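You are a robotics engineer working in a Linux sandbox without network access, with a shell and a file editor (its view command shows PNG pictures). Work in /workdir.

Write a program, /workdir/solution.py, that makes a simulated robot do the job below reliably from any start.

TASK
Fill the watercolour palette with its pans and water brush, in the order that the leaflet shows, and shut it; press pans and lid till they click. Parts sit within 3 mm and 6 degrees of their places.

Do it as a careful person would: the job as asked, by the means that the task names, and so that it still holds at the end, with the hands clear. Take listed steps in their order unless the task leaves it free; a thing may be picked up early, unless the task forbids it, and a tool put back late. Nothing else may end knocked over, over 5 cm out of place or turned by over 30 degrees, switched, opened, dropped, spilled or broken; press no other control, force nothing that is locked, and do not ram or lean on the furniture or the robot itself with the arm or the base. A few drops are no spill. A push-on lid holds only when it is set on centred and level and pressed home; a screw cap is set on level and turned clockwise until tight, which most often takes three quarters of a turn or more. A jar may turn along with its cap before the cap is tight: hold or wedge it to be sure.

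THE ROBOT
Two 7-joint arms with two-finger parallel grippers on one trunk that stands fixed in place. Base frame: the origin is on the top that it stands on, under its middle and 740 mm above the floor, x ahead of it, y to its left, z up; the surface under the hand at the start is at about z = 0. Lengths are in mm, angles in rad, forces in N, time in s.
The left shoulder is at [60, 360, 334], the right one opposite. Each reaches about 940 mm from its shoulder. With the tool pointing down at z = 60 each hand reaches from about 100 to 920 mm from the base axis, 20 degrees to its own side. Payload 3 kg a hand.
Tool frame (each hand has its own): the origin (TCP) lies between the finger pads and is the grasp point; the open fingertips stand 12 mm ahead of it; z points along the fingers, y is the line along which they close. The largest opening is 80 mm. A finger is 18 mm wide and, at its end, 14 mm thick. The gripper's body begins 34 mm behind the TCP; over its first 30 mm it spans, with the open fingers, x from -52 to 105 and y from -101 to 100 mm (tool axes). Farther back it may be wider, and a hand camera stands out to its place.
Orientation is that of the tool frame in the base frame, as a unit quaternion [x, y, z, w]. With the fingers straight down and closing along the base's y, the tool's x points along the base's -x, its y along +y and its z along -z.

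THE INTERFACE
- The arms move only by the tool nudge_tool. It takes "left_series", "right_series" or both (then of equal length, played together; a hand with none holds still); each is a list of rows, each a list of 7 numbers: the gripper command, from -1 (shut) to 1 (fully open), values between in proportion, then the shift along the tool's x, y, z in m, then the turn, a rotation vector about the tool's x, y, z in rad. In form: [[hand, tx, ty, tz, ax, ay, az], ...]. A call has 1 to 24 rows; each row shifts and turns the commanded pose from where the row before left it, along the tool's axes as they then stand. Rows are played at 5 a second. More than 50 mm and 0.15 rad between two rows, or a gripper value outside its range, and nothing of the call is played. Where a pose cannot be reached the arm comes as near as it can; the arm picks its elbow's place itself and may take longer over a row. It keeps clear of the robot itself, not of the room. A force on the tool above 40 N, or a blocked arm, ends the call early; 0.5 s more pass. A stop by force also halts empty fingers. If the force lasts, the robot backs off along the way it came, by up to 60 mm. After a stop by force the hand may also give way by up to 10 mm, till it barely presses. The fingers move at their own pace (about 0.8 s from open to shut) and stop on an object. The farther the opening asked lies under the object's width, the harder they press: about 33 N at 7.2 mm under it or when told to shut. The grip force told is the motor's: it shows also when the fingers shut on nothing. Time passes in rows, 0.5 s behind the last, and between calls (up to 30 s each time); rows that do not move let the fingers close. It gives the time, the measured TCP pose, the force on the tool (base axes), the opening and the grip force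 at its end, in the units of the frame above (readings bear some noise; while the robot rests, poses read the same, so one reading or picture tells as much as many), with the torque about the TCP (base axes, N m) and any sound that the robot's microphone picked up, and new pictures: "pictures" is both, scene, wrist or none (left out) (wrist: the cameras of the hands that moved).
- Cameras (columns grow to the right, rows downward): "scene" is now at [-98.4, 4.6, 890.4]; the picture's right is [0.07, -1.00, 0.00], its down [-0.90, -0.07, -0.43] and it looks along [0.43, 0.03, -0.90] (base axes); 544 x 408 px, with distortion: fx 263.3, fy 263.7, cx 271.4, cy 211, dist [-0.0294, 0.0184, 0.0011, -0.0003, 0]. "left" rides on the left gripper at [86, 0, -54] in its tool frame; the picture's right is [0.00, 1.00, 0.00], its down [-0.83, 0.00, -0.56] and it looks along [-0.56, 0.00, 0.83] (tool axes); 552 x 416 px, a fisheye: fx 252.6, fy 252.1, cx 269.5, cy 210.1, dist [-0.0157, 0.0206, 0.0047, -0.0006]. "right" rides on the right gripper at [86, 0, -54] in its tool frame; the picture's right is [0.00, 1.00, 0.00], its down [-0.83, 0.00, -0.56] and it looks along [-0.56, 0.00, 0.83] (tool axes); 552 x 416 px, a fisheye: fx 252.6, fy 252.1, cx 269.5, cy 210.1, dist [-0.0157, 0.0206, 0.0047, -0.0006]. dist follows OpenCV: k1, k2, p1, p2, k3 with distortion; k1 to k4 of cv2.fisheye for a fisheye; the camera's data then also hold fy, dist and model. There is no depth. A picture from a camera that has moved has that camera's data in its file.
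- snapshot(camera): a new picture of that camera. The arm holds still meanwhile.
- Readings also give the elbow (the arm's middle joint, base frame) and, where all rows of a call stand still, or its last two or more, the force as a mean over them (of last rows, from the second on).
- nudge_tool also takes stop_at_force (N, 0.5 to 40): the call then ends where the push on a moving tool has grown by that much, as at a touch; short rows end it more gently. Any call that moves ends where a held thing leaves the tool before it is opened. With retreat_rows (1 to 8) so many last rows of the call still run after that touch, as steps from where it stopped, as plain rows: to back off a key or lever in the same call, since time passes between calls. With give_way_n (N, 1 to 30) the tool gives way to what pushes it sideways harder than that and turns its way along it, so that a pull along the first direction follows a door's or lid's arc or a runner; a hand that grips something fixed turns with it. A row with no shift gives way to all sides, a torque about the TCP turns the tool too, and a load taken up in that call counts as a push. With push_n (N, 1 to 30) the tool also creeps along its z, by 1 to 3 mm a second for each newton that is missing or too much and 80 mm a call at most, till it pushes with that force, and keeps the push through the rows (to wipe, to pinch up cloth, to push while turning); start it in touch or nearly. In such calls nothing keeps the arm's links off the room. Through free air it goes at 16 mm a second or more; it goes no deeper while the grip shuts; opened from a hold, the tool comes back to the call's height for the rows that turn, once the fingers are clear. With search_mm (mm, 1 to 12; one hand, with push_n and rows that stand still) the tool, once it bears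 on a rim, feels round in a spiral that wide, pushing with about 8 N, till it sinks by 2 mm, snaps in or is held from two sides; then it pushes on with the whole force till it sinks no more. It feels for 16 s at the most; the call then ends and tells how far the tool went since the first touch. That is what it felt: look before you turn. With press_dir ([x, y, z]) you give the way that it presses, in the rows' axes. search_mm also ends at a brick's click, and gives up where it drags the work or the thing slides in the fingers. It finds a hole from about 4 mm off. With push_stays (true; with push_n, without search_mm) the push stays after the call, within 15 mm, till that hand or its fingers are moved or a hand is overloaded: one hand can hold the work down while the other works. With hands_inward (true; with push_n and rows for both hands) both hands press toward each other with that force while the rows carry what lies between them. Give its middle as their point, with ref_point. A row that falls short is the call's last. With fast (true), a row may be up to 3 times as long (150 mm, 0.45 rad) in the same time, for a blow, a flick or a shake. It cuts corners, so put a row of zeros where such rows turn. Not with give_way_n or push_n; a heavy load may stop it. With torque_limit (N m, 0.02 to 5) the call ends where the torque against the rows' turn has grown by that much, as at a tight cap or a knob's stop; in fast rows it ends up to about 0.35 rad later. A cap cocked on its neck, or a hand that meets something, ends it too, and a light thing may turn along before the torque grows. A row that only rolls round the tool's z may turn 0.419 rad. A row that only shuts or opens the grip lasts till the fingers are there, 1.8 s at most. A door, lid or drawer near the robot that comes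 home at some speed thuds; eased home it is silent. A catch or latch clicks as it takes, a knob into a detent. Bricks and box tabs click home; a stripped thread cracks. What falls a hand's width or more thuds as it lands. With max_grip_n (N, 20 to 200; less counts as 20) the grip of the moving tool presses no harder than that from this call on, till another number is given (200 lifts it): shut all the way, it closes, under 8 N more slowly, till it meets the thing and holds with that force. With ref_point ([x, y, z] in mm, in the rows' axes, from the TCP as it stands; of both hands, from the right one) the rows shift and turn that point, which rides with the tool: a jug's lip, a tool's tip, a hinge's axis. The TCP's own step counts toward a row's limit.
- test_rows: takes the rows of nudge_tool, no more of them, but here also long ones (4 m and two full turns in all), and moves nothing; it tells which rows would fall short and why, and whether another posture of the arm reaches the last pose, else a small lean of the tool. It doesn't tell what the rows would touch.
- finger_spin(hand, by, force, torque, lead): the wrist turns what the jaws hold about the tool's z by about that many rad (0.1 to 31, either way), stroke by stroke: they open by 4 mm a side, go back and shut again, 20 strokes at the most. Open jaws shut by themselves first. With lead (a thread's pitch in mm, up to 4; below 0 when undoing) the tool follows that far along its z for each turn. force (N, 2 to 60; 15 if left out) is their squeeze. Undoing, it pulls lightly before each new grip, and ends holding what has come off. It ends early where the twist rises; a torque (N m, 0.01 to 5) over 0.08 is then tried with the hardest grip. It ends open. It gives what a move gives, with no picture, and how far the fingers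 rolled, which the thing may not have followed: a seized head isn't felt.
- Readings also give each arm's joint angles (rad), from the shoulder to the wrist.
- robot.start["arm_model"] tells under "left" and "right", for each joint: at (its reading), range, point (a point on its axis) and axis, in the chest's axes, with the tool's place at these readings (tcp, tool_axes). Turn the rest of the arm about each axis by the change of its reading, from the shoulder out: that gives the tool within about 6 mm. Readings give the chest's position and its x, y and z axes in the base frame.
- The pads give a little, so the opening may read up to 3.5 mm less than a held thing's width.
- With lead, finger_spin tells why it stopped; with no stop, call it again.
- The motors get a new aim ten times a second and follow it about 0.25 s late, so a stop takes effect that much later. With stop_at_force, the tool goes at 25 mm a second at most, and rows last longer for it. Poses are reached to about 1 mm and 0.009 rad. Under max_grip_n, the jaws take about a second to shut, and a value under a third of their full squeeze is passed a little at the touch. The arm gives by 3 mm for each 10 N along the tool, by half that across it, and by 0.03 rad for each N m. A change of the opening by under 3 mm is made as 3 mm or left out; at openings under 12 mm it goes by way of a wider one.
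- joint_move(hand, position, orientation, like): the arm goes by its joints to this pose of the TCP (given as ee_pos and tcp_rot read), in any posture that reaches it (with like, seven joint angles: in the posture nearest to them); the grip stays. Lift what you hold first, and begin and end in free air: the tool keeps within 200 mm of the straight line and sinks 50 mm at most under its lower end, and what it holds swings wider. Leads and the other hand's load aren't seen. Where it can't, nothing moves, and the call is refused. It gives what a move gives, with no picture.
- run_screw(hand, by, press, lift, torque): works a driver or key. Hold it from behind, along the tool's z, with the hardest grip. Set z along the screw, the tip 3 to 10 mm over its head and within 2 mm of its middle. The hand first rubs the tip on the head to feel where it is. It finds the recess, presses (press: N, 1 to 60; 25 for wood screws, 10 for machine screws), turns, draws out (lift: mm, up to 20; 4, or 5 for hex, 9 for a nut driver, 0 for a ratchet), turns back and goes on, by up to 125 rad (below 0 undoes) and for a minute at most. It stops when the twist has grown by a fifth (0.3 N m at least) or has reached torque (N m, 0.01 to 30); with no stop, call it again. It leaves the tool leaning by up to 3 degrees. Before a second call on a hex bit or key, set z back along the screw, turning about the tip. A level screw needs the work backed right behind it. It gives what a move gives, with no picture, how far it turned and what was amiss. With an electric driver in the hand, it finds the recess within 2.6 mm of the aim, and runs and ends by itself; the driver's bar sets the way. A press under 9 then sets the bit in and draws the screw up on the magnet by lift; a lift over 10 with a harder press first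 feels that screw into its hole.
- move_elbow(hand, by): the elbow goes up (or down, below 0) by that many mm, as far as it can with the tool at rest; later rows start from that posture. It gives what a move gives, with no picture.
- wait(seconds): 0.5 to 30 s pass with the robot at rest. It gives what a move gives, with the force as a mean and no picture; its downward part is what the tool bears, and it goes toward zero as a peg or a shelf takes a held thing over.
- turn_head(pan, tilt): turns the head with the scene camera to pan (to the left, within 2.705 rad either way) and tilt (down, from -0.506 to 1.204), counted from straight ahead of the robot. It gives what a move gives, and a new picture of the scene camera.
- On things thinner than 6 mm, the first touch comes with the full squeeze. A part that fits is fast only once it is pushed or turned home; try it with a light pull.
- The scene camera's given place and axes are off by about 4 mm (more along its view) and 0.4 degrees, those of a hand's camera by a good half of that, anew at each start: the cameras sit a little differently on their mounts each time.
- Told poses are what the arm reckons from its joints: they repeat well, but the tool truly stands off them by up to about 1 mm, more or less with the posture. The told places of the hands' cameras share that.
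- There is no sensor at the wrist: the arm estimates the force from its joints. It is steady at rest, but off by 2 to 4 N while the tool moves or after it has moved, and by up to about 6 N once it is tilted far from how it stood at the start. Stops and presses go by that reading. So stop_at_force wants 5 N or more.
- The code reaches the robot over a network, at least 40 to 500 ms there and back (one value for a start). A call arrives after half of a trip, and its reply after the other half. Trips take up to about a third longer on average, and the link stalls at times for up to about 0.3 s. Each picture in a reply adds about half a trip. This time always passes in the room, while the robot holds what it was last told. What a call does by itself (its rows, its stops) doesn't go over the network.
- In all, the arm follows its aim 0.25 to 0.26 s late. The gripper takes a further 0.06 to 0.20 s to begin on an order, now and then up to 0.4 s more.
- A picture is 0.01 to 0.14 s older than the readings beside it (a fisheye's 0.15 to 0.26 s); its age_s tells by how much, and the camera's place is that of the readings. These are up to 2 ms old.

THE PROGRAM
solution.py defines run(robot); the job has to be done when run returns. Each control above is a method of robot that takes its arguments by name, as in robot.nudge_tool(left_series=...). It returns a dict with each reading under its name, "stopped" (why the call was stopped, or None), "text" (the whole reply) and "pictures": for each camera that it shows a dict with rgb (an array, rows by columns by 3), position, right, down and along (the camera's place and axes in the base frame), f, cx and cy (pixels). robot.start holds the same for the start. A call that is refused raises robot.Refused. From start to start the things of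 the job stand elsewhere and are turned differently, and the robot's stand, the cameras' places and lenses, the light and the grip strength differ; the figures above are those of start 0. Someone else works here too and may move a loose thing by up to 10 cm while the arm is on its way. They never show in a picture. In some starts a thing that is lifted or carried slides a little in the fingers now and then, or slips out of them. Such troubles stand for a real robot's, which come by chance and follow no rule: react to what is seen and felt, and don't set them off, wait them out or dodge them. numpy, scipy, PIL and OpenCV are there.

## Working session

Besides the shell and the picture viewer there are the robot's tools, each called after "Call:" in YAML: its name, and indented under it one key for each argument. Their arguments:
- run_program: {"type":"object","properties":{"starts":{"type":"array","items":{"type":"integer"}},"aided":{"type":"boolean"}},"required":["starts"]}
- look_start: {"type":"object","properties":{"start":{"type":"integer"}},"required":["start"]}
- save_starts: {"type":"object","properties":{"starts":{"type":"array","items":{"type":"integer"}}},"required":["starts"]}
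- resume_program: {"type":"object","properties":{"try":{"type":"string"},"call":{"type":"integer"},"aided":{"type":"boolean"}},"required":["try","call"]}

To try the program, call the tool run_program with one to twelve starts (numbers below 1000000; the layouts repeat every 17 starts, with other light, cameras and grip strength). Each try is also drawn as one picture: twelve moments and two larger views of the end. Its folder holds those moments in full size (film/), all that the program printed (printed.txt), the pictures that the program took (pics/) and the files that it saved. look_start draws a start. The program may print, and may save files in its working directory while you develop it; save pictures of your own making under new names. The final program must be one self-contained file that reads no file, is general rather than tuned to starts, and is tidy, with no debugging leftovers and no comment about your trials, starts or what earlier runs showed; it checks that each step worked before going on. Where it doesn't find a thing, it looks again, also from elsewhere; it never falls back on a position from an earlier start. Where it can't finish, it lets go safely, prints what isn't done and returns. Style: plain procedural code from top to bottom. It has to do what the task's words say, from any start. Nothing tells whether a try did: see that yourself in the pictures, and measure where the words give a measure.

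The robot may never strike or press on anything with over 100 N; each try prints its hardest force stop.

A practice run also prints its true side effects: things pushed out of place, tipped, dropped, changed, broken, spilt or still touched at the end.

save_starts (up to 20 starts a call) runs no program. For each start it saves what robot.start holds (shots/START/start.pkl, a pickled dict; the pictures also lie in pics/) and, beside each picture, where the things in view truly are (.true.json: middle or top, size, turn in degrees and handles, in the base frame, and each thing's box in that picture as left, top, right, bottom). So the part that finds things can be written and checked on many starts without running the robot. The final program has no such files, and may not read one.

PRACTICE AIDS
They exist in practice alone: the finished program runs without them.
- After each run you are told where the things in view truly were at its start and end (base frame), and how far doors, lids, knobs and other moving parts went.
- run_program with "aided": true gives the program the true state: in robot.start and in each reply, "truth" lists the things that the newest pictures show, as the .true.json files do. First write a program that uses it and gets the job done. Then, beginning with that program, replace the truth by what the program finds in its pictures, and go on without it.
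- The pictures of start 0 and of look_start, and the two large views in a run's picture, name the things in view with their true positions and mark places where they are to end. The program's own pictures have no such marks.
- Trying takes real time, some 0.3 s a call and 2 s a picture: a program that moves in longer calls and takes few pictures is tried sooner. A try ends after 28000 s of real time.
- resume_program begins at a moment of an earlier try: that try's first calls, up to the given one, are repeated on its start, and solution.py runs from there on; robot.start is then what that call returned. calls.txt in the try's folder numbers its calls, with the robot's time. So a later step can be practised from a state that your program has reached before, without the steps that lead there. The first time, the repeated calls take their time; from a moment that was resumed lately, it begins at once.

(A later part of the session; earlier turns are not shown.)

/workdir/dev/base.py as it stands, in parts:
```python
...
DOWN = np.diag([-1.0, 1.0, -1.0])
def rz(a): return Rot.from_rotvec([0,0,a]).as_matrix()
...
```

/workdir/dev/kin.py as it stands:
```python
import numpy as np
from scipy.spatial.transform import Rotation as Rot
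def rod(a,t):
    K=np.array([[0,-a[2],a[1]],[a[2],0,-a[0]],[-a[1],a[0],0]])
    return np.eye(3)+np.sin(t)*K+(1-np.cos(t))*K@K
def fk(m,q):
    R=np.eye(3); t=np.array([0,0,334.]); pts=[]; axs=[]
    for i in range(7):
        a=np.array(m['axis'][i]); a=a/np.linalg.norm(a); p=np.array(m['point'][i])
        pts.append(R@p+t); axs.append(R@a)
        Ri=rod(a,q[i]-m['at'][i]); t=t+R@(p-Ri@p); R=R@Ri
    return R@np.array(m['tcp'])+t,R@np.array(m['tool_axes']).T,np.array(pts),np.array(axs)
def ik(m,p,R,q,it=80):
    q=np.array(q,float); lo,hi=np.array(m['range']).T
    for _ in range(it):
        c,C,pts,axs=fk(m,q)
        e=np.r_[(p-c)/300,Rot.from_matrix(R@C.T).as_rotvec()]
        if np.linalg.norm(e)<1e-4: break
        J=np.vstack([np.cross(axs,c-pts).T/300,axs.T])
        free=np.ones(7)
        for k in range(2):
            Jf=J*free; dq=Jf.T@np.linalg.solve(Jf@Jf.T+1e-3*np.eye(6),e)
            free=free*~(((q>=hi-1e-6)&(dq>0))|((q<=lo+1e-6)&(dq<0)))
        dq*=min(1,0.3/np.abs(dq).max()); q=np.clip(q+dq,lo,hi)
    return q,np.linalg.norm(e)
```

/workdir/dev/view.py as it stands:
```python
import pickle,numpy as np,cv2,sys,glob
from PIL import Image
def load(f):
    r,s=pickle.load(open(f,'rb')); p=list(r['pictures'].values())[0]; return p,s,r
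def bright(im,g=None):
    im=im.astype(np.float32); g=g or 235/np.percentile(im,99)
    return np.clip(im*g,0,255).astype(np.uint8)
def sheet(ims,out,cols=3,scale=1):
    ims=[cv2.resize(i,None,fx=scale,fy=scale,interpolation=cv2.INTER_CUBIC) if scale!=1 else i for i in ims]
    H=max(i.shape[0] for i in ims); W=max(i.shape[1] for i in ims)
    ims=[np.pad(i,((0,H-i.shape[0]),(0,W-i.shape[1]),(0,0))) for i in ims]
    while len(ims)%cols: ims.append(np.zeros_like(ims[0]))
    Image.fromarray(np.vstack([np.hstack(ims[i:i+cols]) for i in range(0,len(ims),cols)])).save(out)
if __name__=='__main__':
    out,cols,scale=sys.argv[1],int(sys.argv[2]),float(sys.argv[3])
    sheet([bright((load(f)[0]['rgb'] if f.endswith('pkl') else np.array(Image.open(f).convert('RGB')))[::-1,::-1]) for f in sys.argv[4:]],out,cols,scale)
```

Call:
resume_program:
  try: "006_start0"
  call: 104
  aided: true

```text
start 0: the program ran to its end; ended at 192 s after 86 calls; force stops 0; side effects: none; picture: runs/007_start0/film.png
truly, at the start (base frame, mm): water brush middle [436.0, 140.0, 24.0], turned -180.0 degrees; watercolour pan middle [235.0, -87.0, 12.0], turned 156.0 degrees; watercolour pan middle [228.0, 308.0, 12.0], turned 96.0 degrees; watercolour pan middle [244.0, -33.0, 12.0], turned -159.0 degrees; watercolour pan middle [396.0, 329.0, 12.0], turned -135.0 degrees; watercolour pan middle [355.0, -3.0, 12.0], turned -105.0 degrees; watercolour pan middle [446.0, 296.0, 12.0], turned 103.0 degrees; watercolour pan middle [436.0, 247.0, 12.0], turned -98.0 degrees; palette lid middle [360.0, 140.0, 16.0], turned -90.0 degrees; pocket palette leaflet middle [613.0, 56.0, 133.0], turned -91.0 degrees; small board middle [340.0, 140.0, 12.0], turned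 -90.0 degrees; watercolour palette middle [260.0, 140.0, 11.0], turned -90.0 degrees; yellow t-shirt middle [310.0, -298.0, 18.0], its own corners (two of the hem, then the upper outer ends) [[355.0, -234.0, 1.0], [324.0, -174.0, 2.0], [250.0, -244.0, 44.0], [391.0, -228.0, 16.0]], the middle of its top edge [318.0, -383.0, 34.0], 29% lying open
truly, at the end (base frame, mm): water brush middle [245.0, 142.0, 18.0], turned 180.0 degrees; watercolour pan middle [269.0, 217.0, 18.0], turned 90.0 degrees; watercolour pan middle [228.0, 309.0, 12.0], turned 96.0 degrees; watercolour pan middle [269.0, 167.0, 18.0], turned -90.0 degrees; watercolour pan middle [269.0, 142.0, 18.0], turned -90.0 degrees; watercolour pan middle [269.0, 117.0, 18.0], turned -90.0 degrees; watercolour pan middle [269.0, 92.0, 18.0], turned 90.0 degrees; watercolour pan middle [269.0, 67.0, 18.0], turned -90.0 degrees; palette lid middle [261.0, 142.0, 19.0], turned -90.0 degrees; watercolour palette middle [261.0, 142.0, 11.0], turned -90.0 degrees; small board middle [340.0, 141.0, 12.0], turned -90.0 degrees; pocket palette leaflet middle [613.0, 56.0, 133.0], turned -91.0 degrees; yellow t-shirt middle [310.0, -298.0, 18.0], its own corners (two of the hem, then the upper outer ends) [[355.0, -234.0, 1.0], [324.0, -174.0, 2.0], [250.0, -244.0, 44.0], [391.0, -228.0, 16.0]], the middle of its top edge [318.0, -383.0, 34.0], 29% lying open
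] None F [-3.6, -0.8, 6.6] w 59.3 t 173.2  []
move right [261. 141.  40.] err [-0.4  0.1  0.8] [-0.001 -0.001 -0.004] None F [-0.5, 0.0, -1.3] w 59.3 t 174.1  []
(0, 0, 0.02)
move right [261. 141.  33.] err [0.7 0.3 4. ] [-0.001  0.001 -0.004] None F [-2.0, -1.4, 7.3] w 59.3 t 175.3  []
move right [262. 141.  40.] err [ 0.  -0.9  0.9] [-0.003  0.    -0.003] None F [-1.2, 0.5, -0.2] w 59.3 t 176.2  []
(1, 0, 0)
move right [262. 141.  33.] err [0.5 0.7 4.2] [-0.001  0.004  0.   ] None F [0.0, -0.2, 8.0] w 59.3 t 177.5  []
move right [261. 142.  40.] err [0.5 0.2 1.2] [-0.003  0.    -0.001] None F [-0.6, -1.1, -0.4] w 59.3 t 178.4  []
(0, 1, 0)
move right [261. 142.  33.] err [0.8 0.4 4.1] [ 0.     0.    -0.001] None F [-1.2, -1.5, 8.0] w 59.3 t 179.6  []
move right [261. 141.  40.] err [-0.2  0.1  1.5] [ 0.     0.    -0.003] None F [-0.3, -0.2, -0.2] w 59.3 t 180.5  []
(0, 0, 0.01)
move right [261. 141.  33.] err [0.1 0.1 1.6] [ 0.     0.    -0.004] None F [-0.4, 0.0, 0.8] w 59.3 t 181.8  []
move right [261. 141.  40.] err [-0.2  0.1  1.4] [-0.003  0.    -0.001] None F [-0.5, -0.2, 0.1] w 59.3 t 182.7  []
(0, 0, 0)
move right [261. 141.  33.] err [0.3 0.3 1.3] [-0.003  0.    -0.001] None F [-0.9, 0.9, -0.2] w 59.3 t 184.0  []
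   truth [('tte lid', [261.0, 141.0, 23.0], -90.0, 0), ('palette', [261.0, 142.0, 11.0], -90.0, 0), ('leaflet', [613.0, 56.0, 133.0], -91.0, 0)]
move right [261. 141.  31.] err [0.3 0.2 1.3] [-0.003  0.    -0.001] None F [-0.2, -0.1, 1.4] w 59.3 t 185.1  []
move right [261. 141.  29.] err [0.3 0.5 2.2] [-0.003  0.    -0.001] None F [-0.9, -0.3, 2.7] w 59.3 t 186.0  []
move right [261. 141.  27.] err [0.4 0.5 4.2] [-0.003  0.    -0.001] None F [-0.9, -0.7, 5.5] w 59.3 t 186.9  []
move right [261. 141.  25.] err [0.4 0.5 6. ] [-0.001 -0.001  0.   ] None F [-1.6, -0.2, 10.0] w 59.3 t 187.8  []
move right [261. 141.  23.] err [0.3 0.6 7.3] [-0.003  0.     0.   ] None F [-2.9, -2.3, 14.0] w 59.3 t 188.6  ['heard: snap']
move right [261. 141.  29.] err [0.4 0.6 1.3] [-0.003  0.     0.   ] None F [-0.4, 0.4, 1.5] w 59.3 t 189.5  []
move right [261. 141.  29.] err [0.4 0.6 1.2] [-0.003  0.     0.   ] None F [-0.3, -0.1, 0.8] w 80.1 t 190.8  []
move right [261. 141.  90.] err [ 0.5 -0.8  1.5] [-0.001 -0.001  0.   ] None F [0.6, -0.6, 0.5] w 80.1 t 191.9  []
   truth [('r brush', [245.0, 142.0, 18.0], 180.0, 90), ('tte lid', [261.0, 142.0, 19.0], -90.0, 0), ('palette', [261.0, 142.0, 11.0], -90.0, 0), ('leaflet', [613.0, 56.0, 133.0], -91.0, 0)]
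```

```bash
cd /workdir/runs/007*; cut -c11-190 printed.txt | sed 's/ None//; s/  */ /g' | head -72; python3 ../../dev/view.py /tmp/a.png 3 1.1 snap_0[0246]* snap_0[79]* snap_1[124]*; ls snap*
```

```text
 [269. 216. 45.] err [0.3 0.5 0.1] [-0.004 0.001 0.001] F [-0.1, -0.3, 0.8] w 0.0 t 116.6 []
 [269. 216. 38.] err [ 0.1 -0.1 0.8] [0. 0. 0.003] F [0.0, -1.0, 1.8] w 0.0 t 117.5 []
 [269. 216. 35.] err [ 0.2 -0.1 2.4] [0. 0. 0.003] F [-1.5, -2.6, 5.4] w 0.0 t 118.4 []
 [269. 216. 32.] err [0.2 0. 5.3] [0. 0. 0.] F [-2.6, -6.0, 12.2] w 0.0 t 119.3 []
 [269. 216. 30.] err [0.3 0.1 7.2] [0. 0. 0.] F [-3.4, -8.2, 16.8] w 0.0 t 120.2 []
 [269. 216. 28.] err [0.4 0.1 8.2] [0. 0. 0.003] F [-3.8, -9.5, 21.2] w 0.0 t 121.1 ['heard: snap']
 [269. 216. 50.] err [0.8 0. 0. ] [0. 0. 0.003] F [-0.7, -0.6, 1.9] w 0.0 t 121.9 []
 [269. 166. 45.] err [ 0.6 -0.3 0.2] [ 0.003 -0. 0.003] F [0.0, 0.6, 0.6] w 0.0 t 123.0 []
 [269. 166. 38.] err [ 0.5 -0.1 0.4] [0. 0. 0.003] F [0.5, 1.4, 1.8] w 0.0 t 123.9 []
 [269. 166. 35.] err [0.3 0.5 2.3] [0. 0. 0.003] F [-0.8, -0.7, 6.5] w 0.0 t 124.8 []
 [269. 166. 32.] err [0.3 0.6 5.2] [0. 0. 0.003] F [-2.3, -4.0, 13.4] w 0.0 t 125.6 []
 [269. 166. 30.] err [0.4 0.6 7.1] [ 0.003 -0. 0.003] F [-3.0, -3.6, 17.5] w 0.0 t 126.5 []
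 [269. 166. 28.] err [0.2 0.4 8.3] [-0.003 0. 0.003] F [-3.8, -7.7, 20.5] w 0.0 t 127.4 ['heard: snap']
 [269. 166. 50.] err [-0.2 -0.1 0.1] [0. 0. 0.003] F [-0.7, 0.4, 0.8] w 0.0 t 128.3 []
 [269. 141. 45.] err [ 0. -0.8 0.3] [ 0.003 -0. 0.003] F [-0.7, 0.9, 1.0] w 0.0 t 129.2 []
 [269. 141. 38.] err [0.4 0.5 0.6] [0. 0. 0.003] F [-0.3, -0.7, 0.9] w 0.0 t 130.0 []
 [269. 141. 35.] err [0.6 0.8 2.4] [0. 0. 0.003] F [-1.1, -1.6, 5.5] w 0.0 t 130.9 []
 [269. 141. 32.] err [0.6 0.9 5.3] [ 0.003 -0. 0.003] F [-2.5, -2.6, 11.4] w 0.0 t 131.8 []
 [269. 141. 30.] err [0.7 1. 7.1] [ 0.003 -0. 0.003] F [-3.5, -4.7, 16.3] w 0.0 t 132.7 []
 [269. 141. 28.] err [0.3 0.6 8.2] [ 0.003 -0. 0.003] F [-3.9, -5.5, 20.4] w 0.0 t 133.6 ['heard: snap']
 [269. 141. 50.] err [-0.2 0. 0. ] [0. 0. 0.003] F [0.1, 0.2, -0.1] w 0.0 t 134.4 []
 [436. 140. 70.] err [ 0.9 -0.4 -0.2] [-0.003 0.006 0.001] F [-1.1, 0.1, 1.5] w 29.9 t 136.1 []
 [436. 140. 32.5] err [0.2 0.2 0.6] [0. 0. 0.001] F [-0.8, 1.7, 1.1] w 29.9 t 137.3 []
 [436. 140. 32.5] err [ 0. -0.2 0.2] [0. 0. 0.001] F [-1.5, 1.2, 0.7] w 10.7 t 138.8 []
 [436. 140. 60.] err [-0.1 -0.4 -0.2] [-0.001 0.001 0.001] F [0.4, 0.1, -0.2] w 10.7 t 140.0 []
 [244.5 141. 60. ] err [ 0.4 -0.2 0.7] [-0. -0.003 0. ] F [0.3, 0.7, 0.3] w 10.7 t 141.9 []
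 [244.5 141. 42. ] err [0.1 0.3 0.8] [ 0.003 -0. 0.001] F [-0.9, 0.4, -0.1] w 10.7 t 143.1 []
 [244.5 141. 38. ] err [0.4 0.3 0.7] [0. 0. 0.001] F [-1.4, 2.0, 0.9] w 10.7 t 144.0 []
 [244.5 141. 37. ] err [ 0.3 -0.1 0.6] [0. 0. 0.001] F [-0.7, 1.0, 1.7] w 10.7 t 144.9 []
 [244.5 141. 36. ] err [0.4 0.2 0.5] [0. 0. 0.001] F [-0.1, 0.5, 0.8] w 10.7 t 145.8 []
 [244.5 141. 35. ] err [0.4 0.3 1.3] [0. 0. 0.] F [-0.6, 0.0, 3.2] w 10.7 t 146.6 []
 [244.5 141. 34. ] err [0.4 0.3 2.3] [-0. -0.003 0. ] F [-1.2, -1.0, 5.9] w 10.7 t 147.5 []
('r brush', [245.0, 142.0, 27.0], -180.0, 90)]
 [244.5 141. 36. ] err [0.4 0.3 0.4] [0. 0. 0.001] F [-0.2, 0.3, 1.5] w 10.7 t 148.7 []
 [244.5 141. 36. ] err [0.4 0.3 0.4] [0. 0. 0.001] F [-0.6, 0.6, 1.3] w 17.7 t 150.2 []
 [244.5 141. 70. ] err [-0.1 -0.4 -0.3] [0. 0. 0.001] F [-0.5, 2.2, 0.4] w 17.7 t 151.1 []
('r brush', [245.0, 142.0, 18.0], -180.0, 90)]
 [360. 140. 80.] err [0.2 0.3 0.5] [-0.001 0.004 0. ] F [-0.6, -1.3, 1.0] w 79.6 t 152.7 []
 [360. 140. 27.] err [0.3 0.8 0.2] [-0.003 0. 0. ] F [-0.8, 1.8, 1.4] w 79.6 t 154.0 []
 [360. 140. 27.] err [0.2 0.5 0.2] [0. 0. 0.] F [-0.8, 2.1, 1.2] w 59.3 t 156.1 []
 [360. 140. 60.] err [ 0.4 -0.1 0.5] [ 0. 0. -0.003] F [-1.0, 0.7, -0.9] w 59.3 t 157.2 []
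 [261. 141. 60.] err [0.2 0. 0.4] [-0. -0.003 -0.003] F [-0.2, 1.2, 0.2] w 59.3 t 158.8 []
 [261. 141. 47.] err [0.4 0.2 0.3] [0. 0. 0.] F [-0.6, -0.4, -0.1] w 59.3 t 159.9 []
 [264. 141. 40.] err [ 0.3 -0.6 0. ] [ 0. 0. -0.003] F [-0.8, 2.0, 0.6] w 59.3 t 161.1 []

 [264. 141. 33.] err [0.3 0.5 3.7] [0. 0.003 0. ] F [-0.6, 0.7, 8.1] w 59.3 t 162.3 []
 [261. 144. 40.] err [0.3 0.3 0.4] [-0. -0.003 0. ] F [-0.5, 0.4, -0.3] w 59.3 t 163.2 []

 [261. 144. 33.] err [0.9 1.2 3.9] [ 0. 0. -0.003] F [-1.0, -1.1, 7.8] w 59.3 t 164.5 []
 [263. 141. 40.] err [0.3 0.1 0.1] [0. 0. 0.] F [-1.9, 0.0, 0.7] w 59.3 t 165.4 []

 [263. 141. 33.] err [0.8 0.7 3.9] [0. 0.006 0. ] F [-0.9, -1.8, 7.5] w 59.3 t 166.7 []
 [261. 143. 40.] err [-0.1 0.1 1.2] [-0.001 -0.001 -0.001] F [1.5, 0.9, -0.5] w 59.3 t 167.5 []

 [261. 143. 33.] err [0.8 0.4 4.2] [ 0. 0. -0.001] F [-1.0, -2.1, 7.4] w 59.3 t 168.8 []
 [259. 141. 40.] err [ 0.6 -0.3 1.1] [-0.001 -0.001 0. ] F [-1.3, 0.2, 0.5] w 59.3 t 169.7 []

 [259. 141. 33.] err [0.6 0.3 3.8] [-0. -0.008 -0.003] F [-0.4, -1.2, 7.0] w 59.3 t 171.0 []
 [261. 139. 40.] err [0.2 0.2 1.2] [0. 0. 0.] F [-0.8, -0.2, -0.7] w 59.3 t 171.9 []

 [261. 139. 33.] err [0.6 0.4 4. ] [ 0. 0. -0.003] F [-3.6, -0.8, 6.6] w 59.3 t 173.2 []
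 [261. 141. 40.] err [-0.4 0.1 0.8] [-0.001 -0.001 -0.004] F [-0.5, 0.0, -1.3] w 59.3 t 174.1 []
2)
 [261. 141. 33.] err [0.7 0.3 4. ] [-0.001 0.001 -0.004] F [-2.0, -1.4, 7.3] w 59.3 t 175.3 []
 [262. 141. 40.] err [ 0. -0.9 0.9] [-0.003 0. -0.003] F [-1.2, 0.5, -0.2] w 59.3 t 176.2 []

 [262. 141. 33.] err [0.5 0.7 4.2] [-0.001 0.004 0. ] F [0.0, -0.2, 8.0] w 59.3 t 177.5 []
 [261. 142. 40.] err [0.5 0.2 1.2] [-0.003 0. -0.001] F [-0.6, -1.1, -0.4] w 59.3 t 178.4 []

 [261. 142. 33.] err [0.8 0.4 4.1] [ 0. 0. -0.001] F [-1.2, -1.5, 8.0] w 59.3 t 179.6 []
 [261. 141. 40.] err [-0.2 0.1 1.5] [ 0. 0. -0.003] F [-0.3, -0.2, -0.2] w 59.3 t 180.5 []
1)
snap_00_brush.pkl
snap_01_brush.pkl
snap_02_brush.pkl
snap_03_brush.pkl
snap_04_brush.pkl
snap_05_brush.pkl
snap_06_brush.pkl
snap_07_lid.pkl
snap_08_lid.pkl
snap_09_lid.pkl
snap_10_lid.pkl
snap_11_lid.pkl
snap_12_lid.pkl
snap_13_lid.pkl
snap_14_lid.pkl
```

View /tmp/a.png

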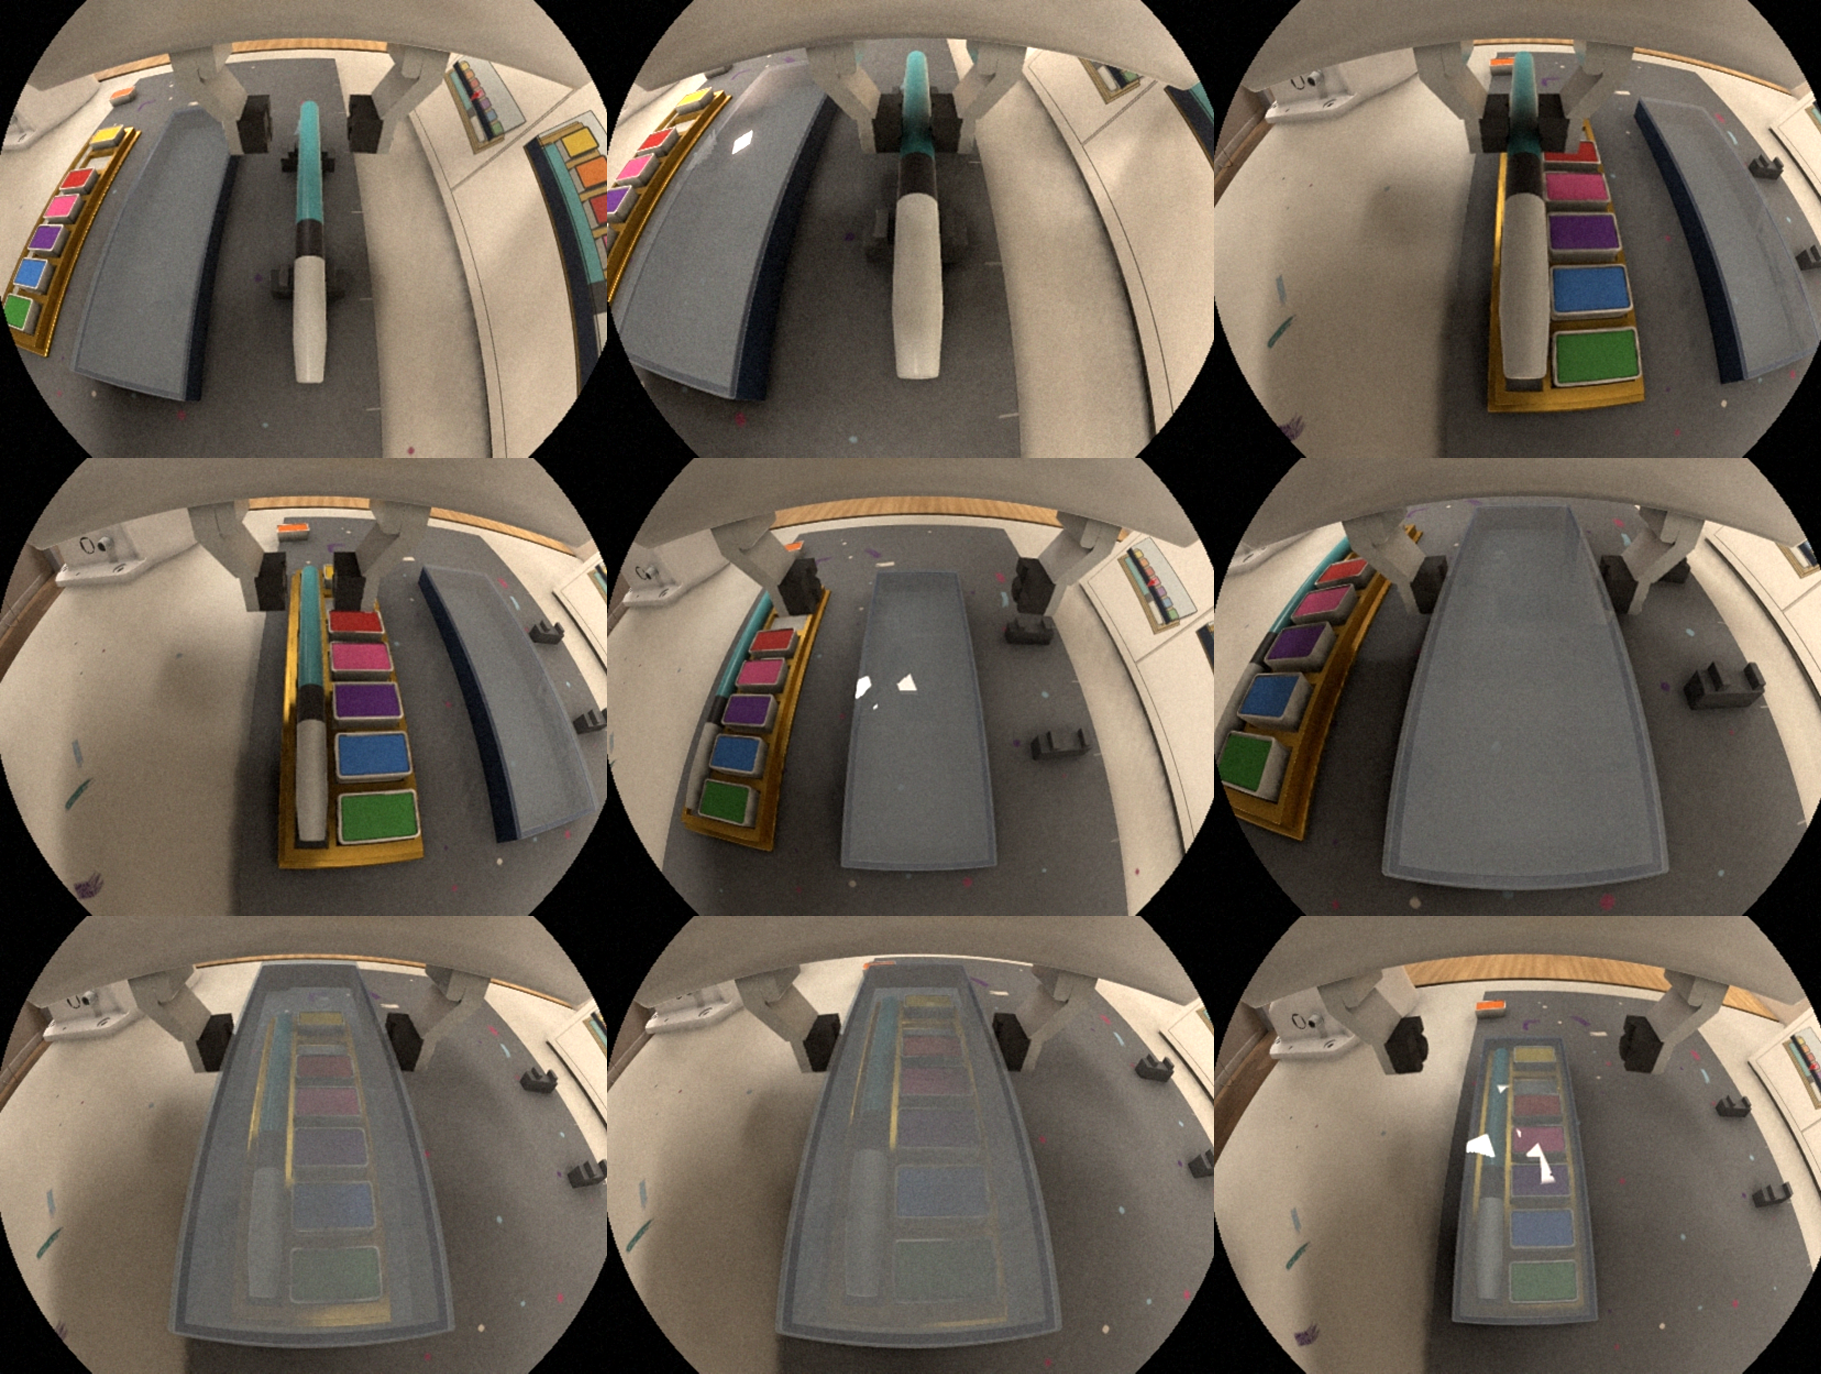

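```bash
cd /workdir; python3 - <<'E'
import sys; sys.path.insert(0,'/workdir/dev')
from view import *; from geo import *
L=lambda f: load(glob.glob(f)[0])[0]
def crop(c,u0,u1,v0,v1): return bright(c['rgb'][v0:v1,u0:u1],255/np.percentile(c['rgb'][v0:v1,u0:u1],99.7))[::-1,::-1]
ims=[crop(L('runs/006_start0/snap_01*'),205,335,240,330),crop(L('runs/006_start0/snap_07*'),205,335,240,330),crop(L('runs/006_start0/snap_02*'),140,270,60,150),crop(L('runs/006_start0/snap_10*'),235,365,150,240),crop(L('runs/002_start0/snap_01*'),100,230,260,350),crop(L('runs/002_start0/snap_01*'),320,450,260,350)]
sheet(ims,'/tmp/a.png',2,6)
E
python3 - <<'E'
import sys,pickle; sys.path.insert(0,'/workdir/dev')
from kin import *; from base import DOWN,rz
np.set_printoptions(suppress=True,linewidth=200)
s=pickle.load(open('/workdir/shots/0/start.pkl','rb')); m=s['arm_model']['left']
R=rz(np.pi/2)@DOWN
def path(q0,q1):
    for t in np.linspace(0,1,7):
        p,C,_,_=fk(m,q0+(q1-q0)*t); print('   ',np.round(p),round(np.degrees(np.arccos(-C[2,2]))),round(np.degrees(np.arctan2(-C[1,0],-C[0,0]))))
for pf,pn,like in [([380,360,90],[340,360,80],[-0.9,0.35,0.9,2.6,2.3,-0.4,-0.6]),([370,360,100],[330,360,90],[-0.9,0.35,0.9,2.6,2.3,-0.4,-0.6]),([370,360,100],[300,360,80],[-1.1,0.35,1.1,2.8,2.1,-0.4,-0.4])]:
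    q0,e0=ik(m,np.array(pf),R,[0,0,0,2.9,0,0.2,1.5]); q1,e1=ik(m,np.array(pn),R,like)
    print(np.round(q0,2),np.round(q1,2),e0,e1); path(q0,q1)
q,e=ik(m,np.array([330,700,330]),DOWN,[0.1,-0.5,-0.9,2.3,-0.4,1.1,-0.6]); print(np.round(q,2),e,np.round(fk(m,q)[2][[3,4]]))
path(np.array(m['at']),q)
E
```

```text
[ 0.   -0.05 -0.    2.97 -0.    0.22  1.57] [-0.81  0.37  1.    2.63  2.32 -0.43 -0.63] 3.751543562790973e-05 1.8830607444706777e-06<stdin>:8: RuntimeWarning: invalid value encountered in arccos
Traceback (most recent call last):
  File "<stdin>", line 11, in <module>
  File "<stdin>", line 8, in path
ValueError: cannot convert float NaN to integer
```

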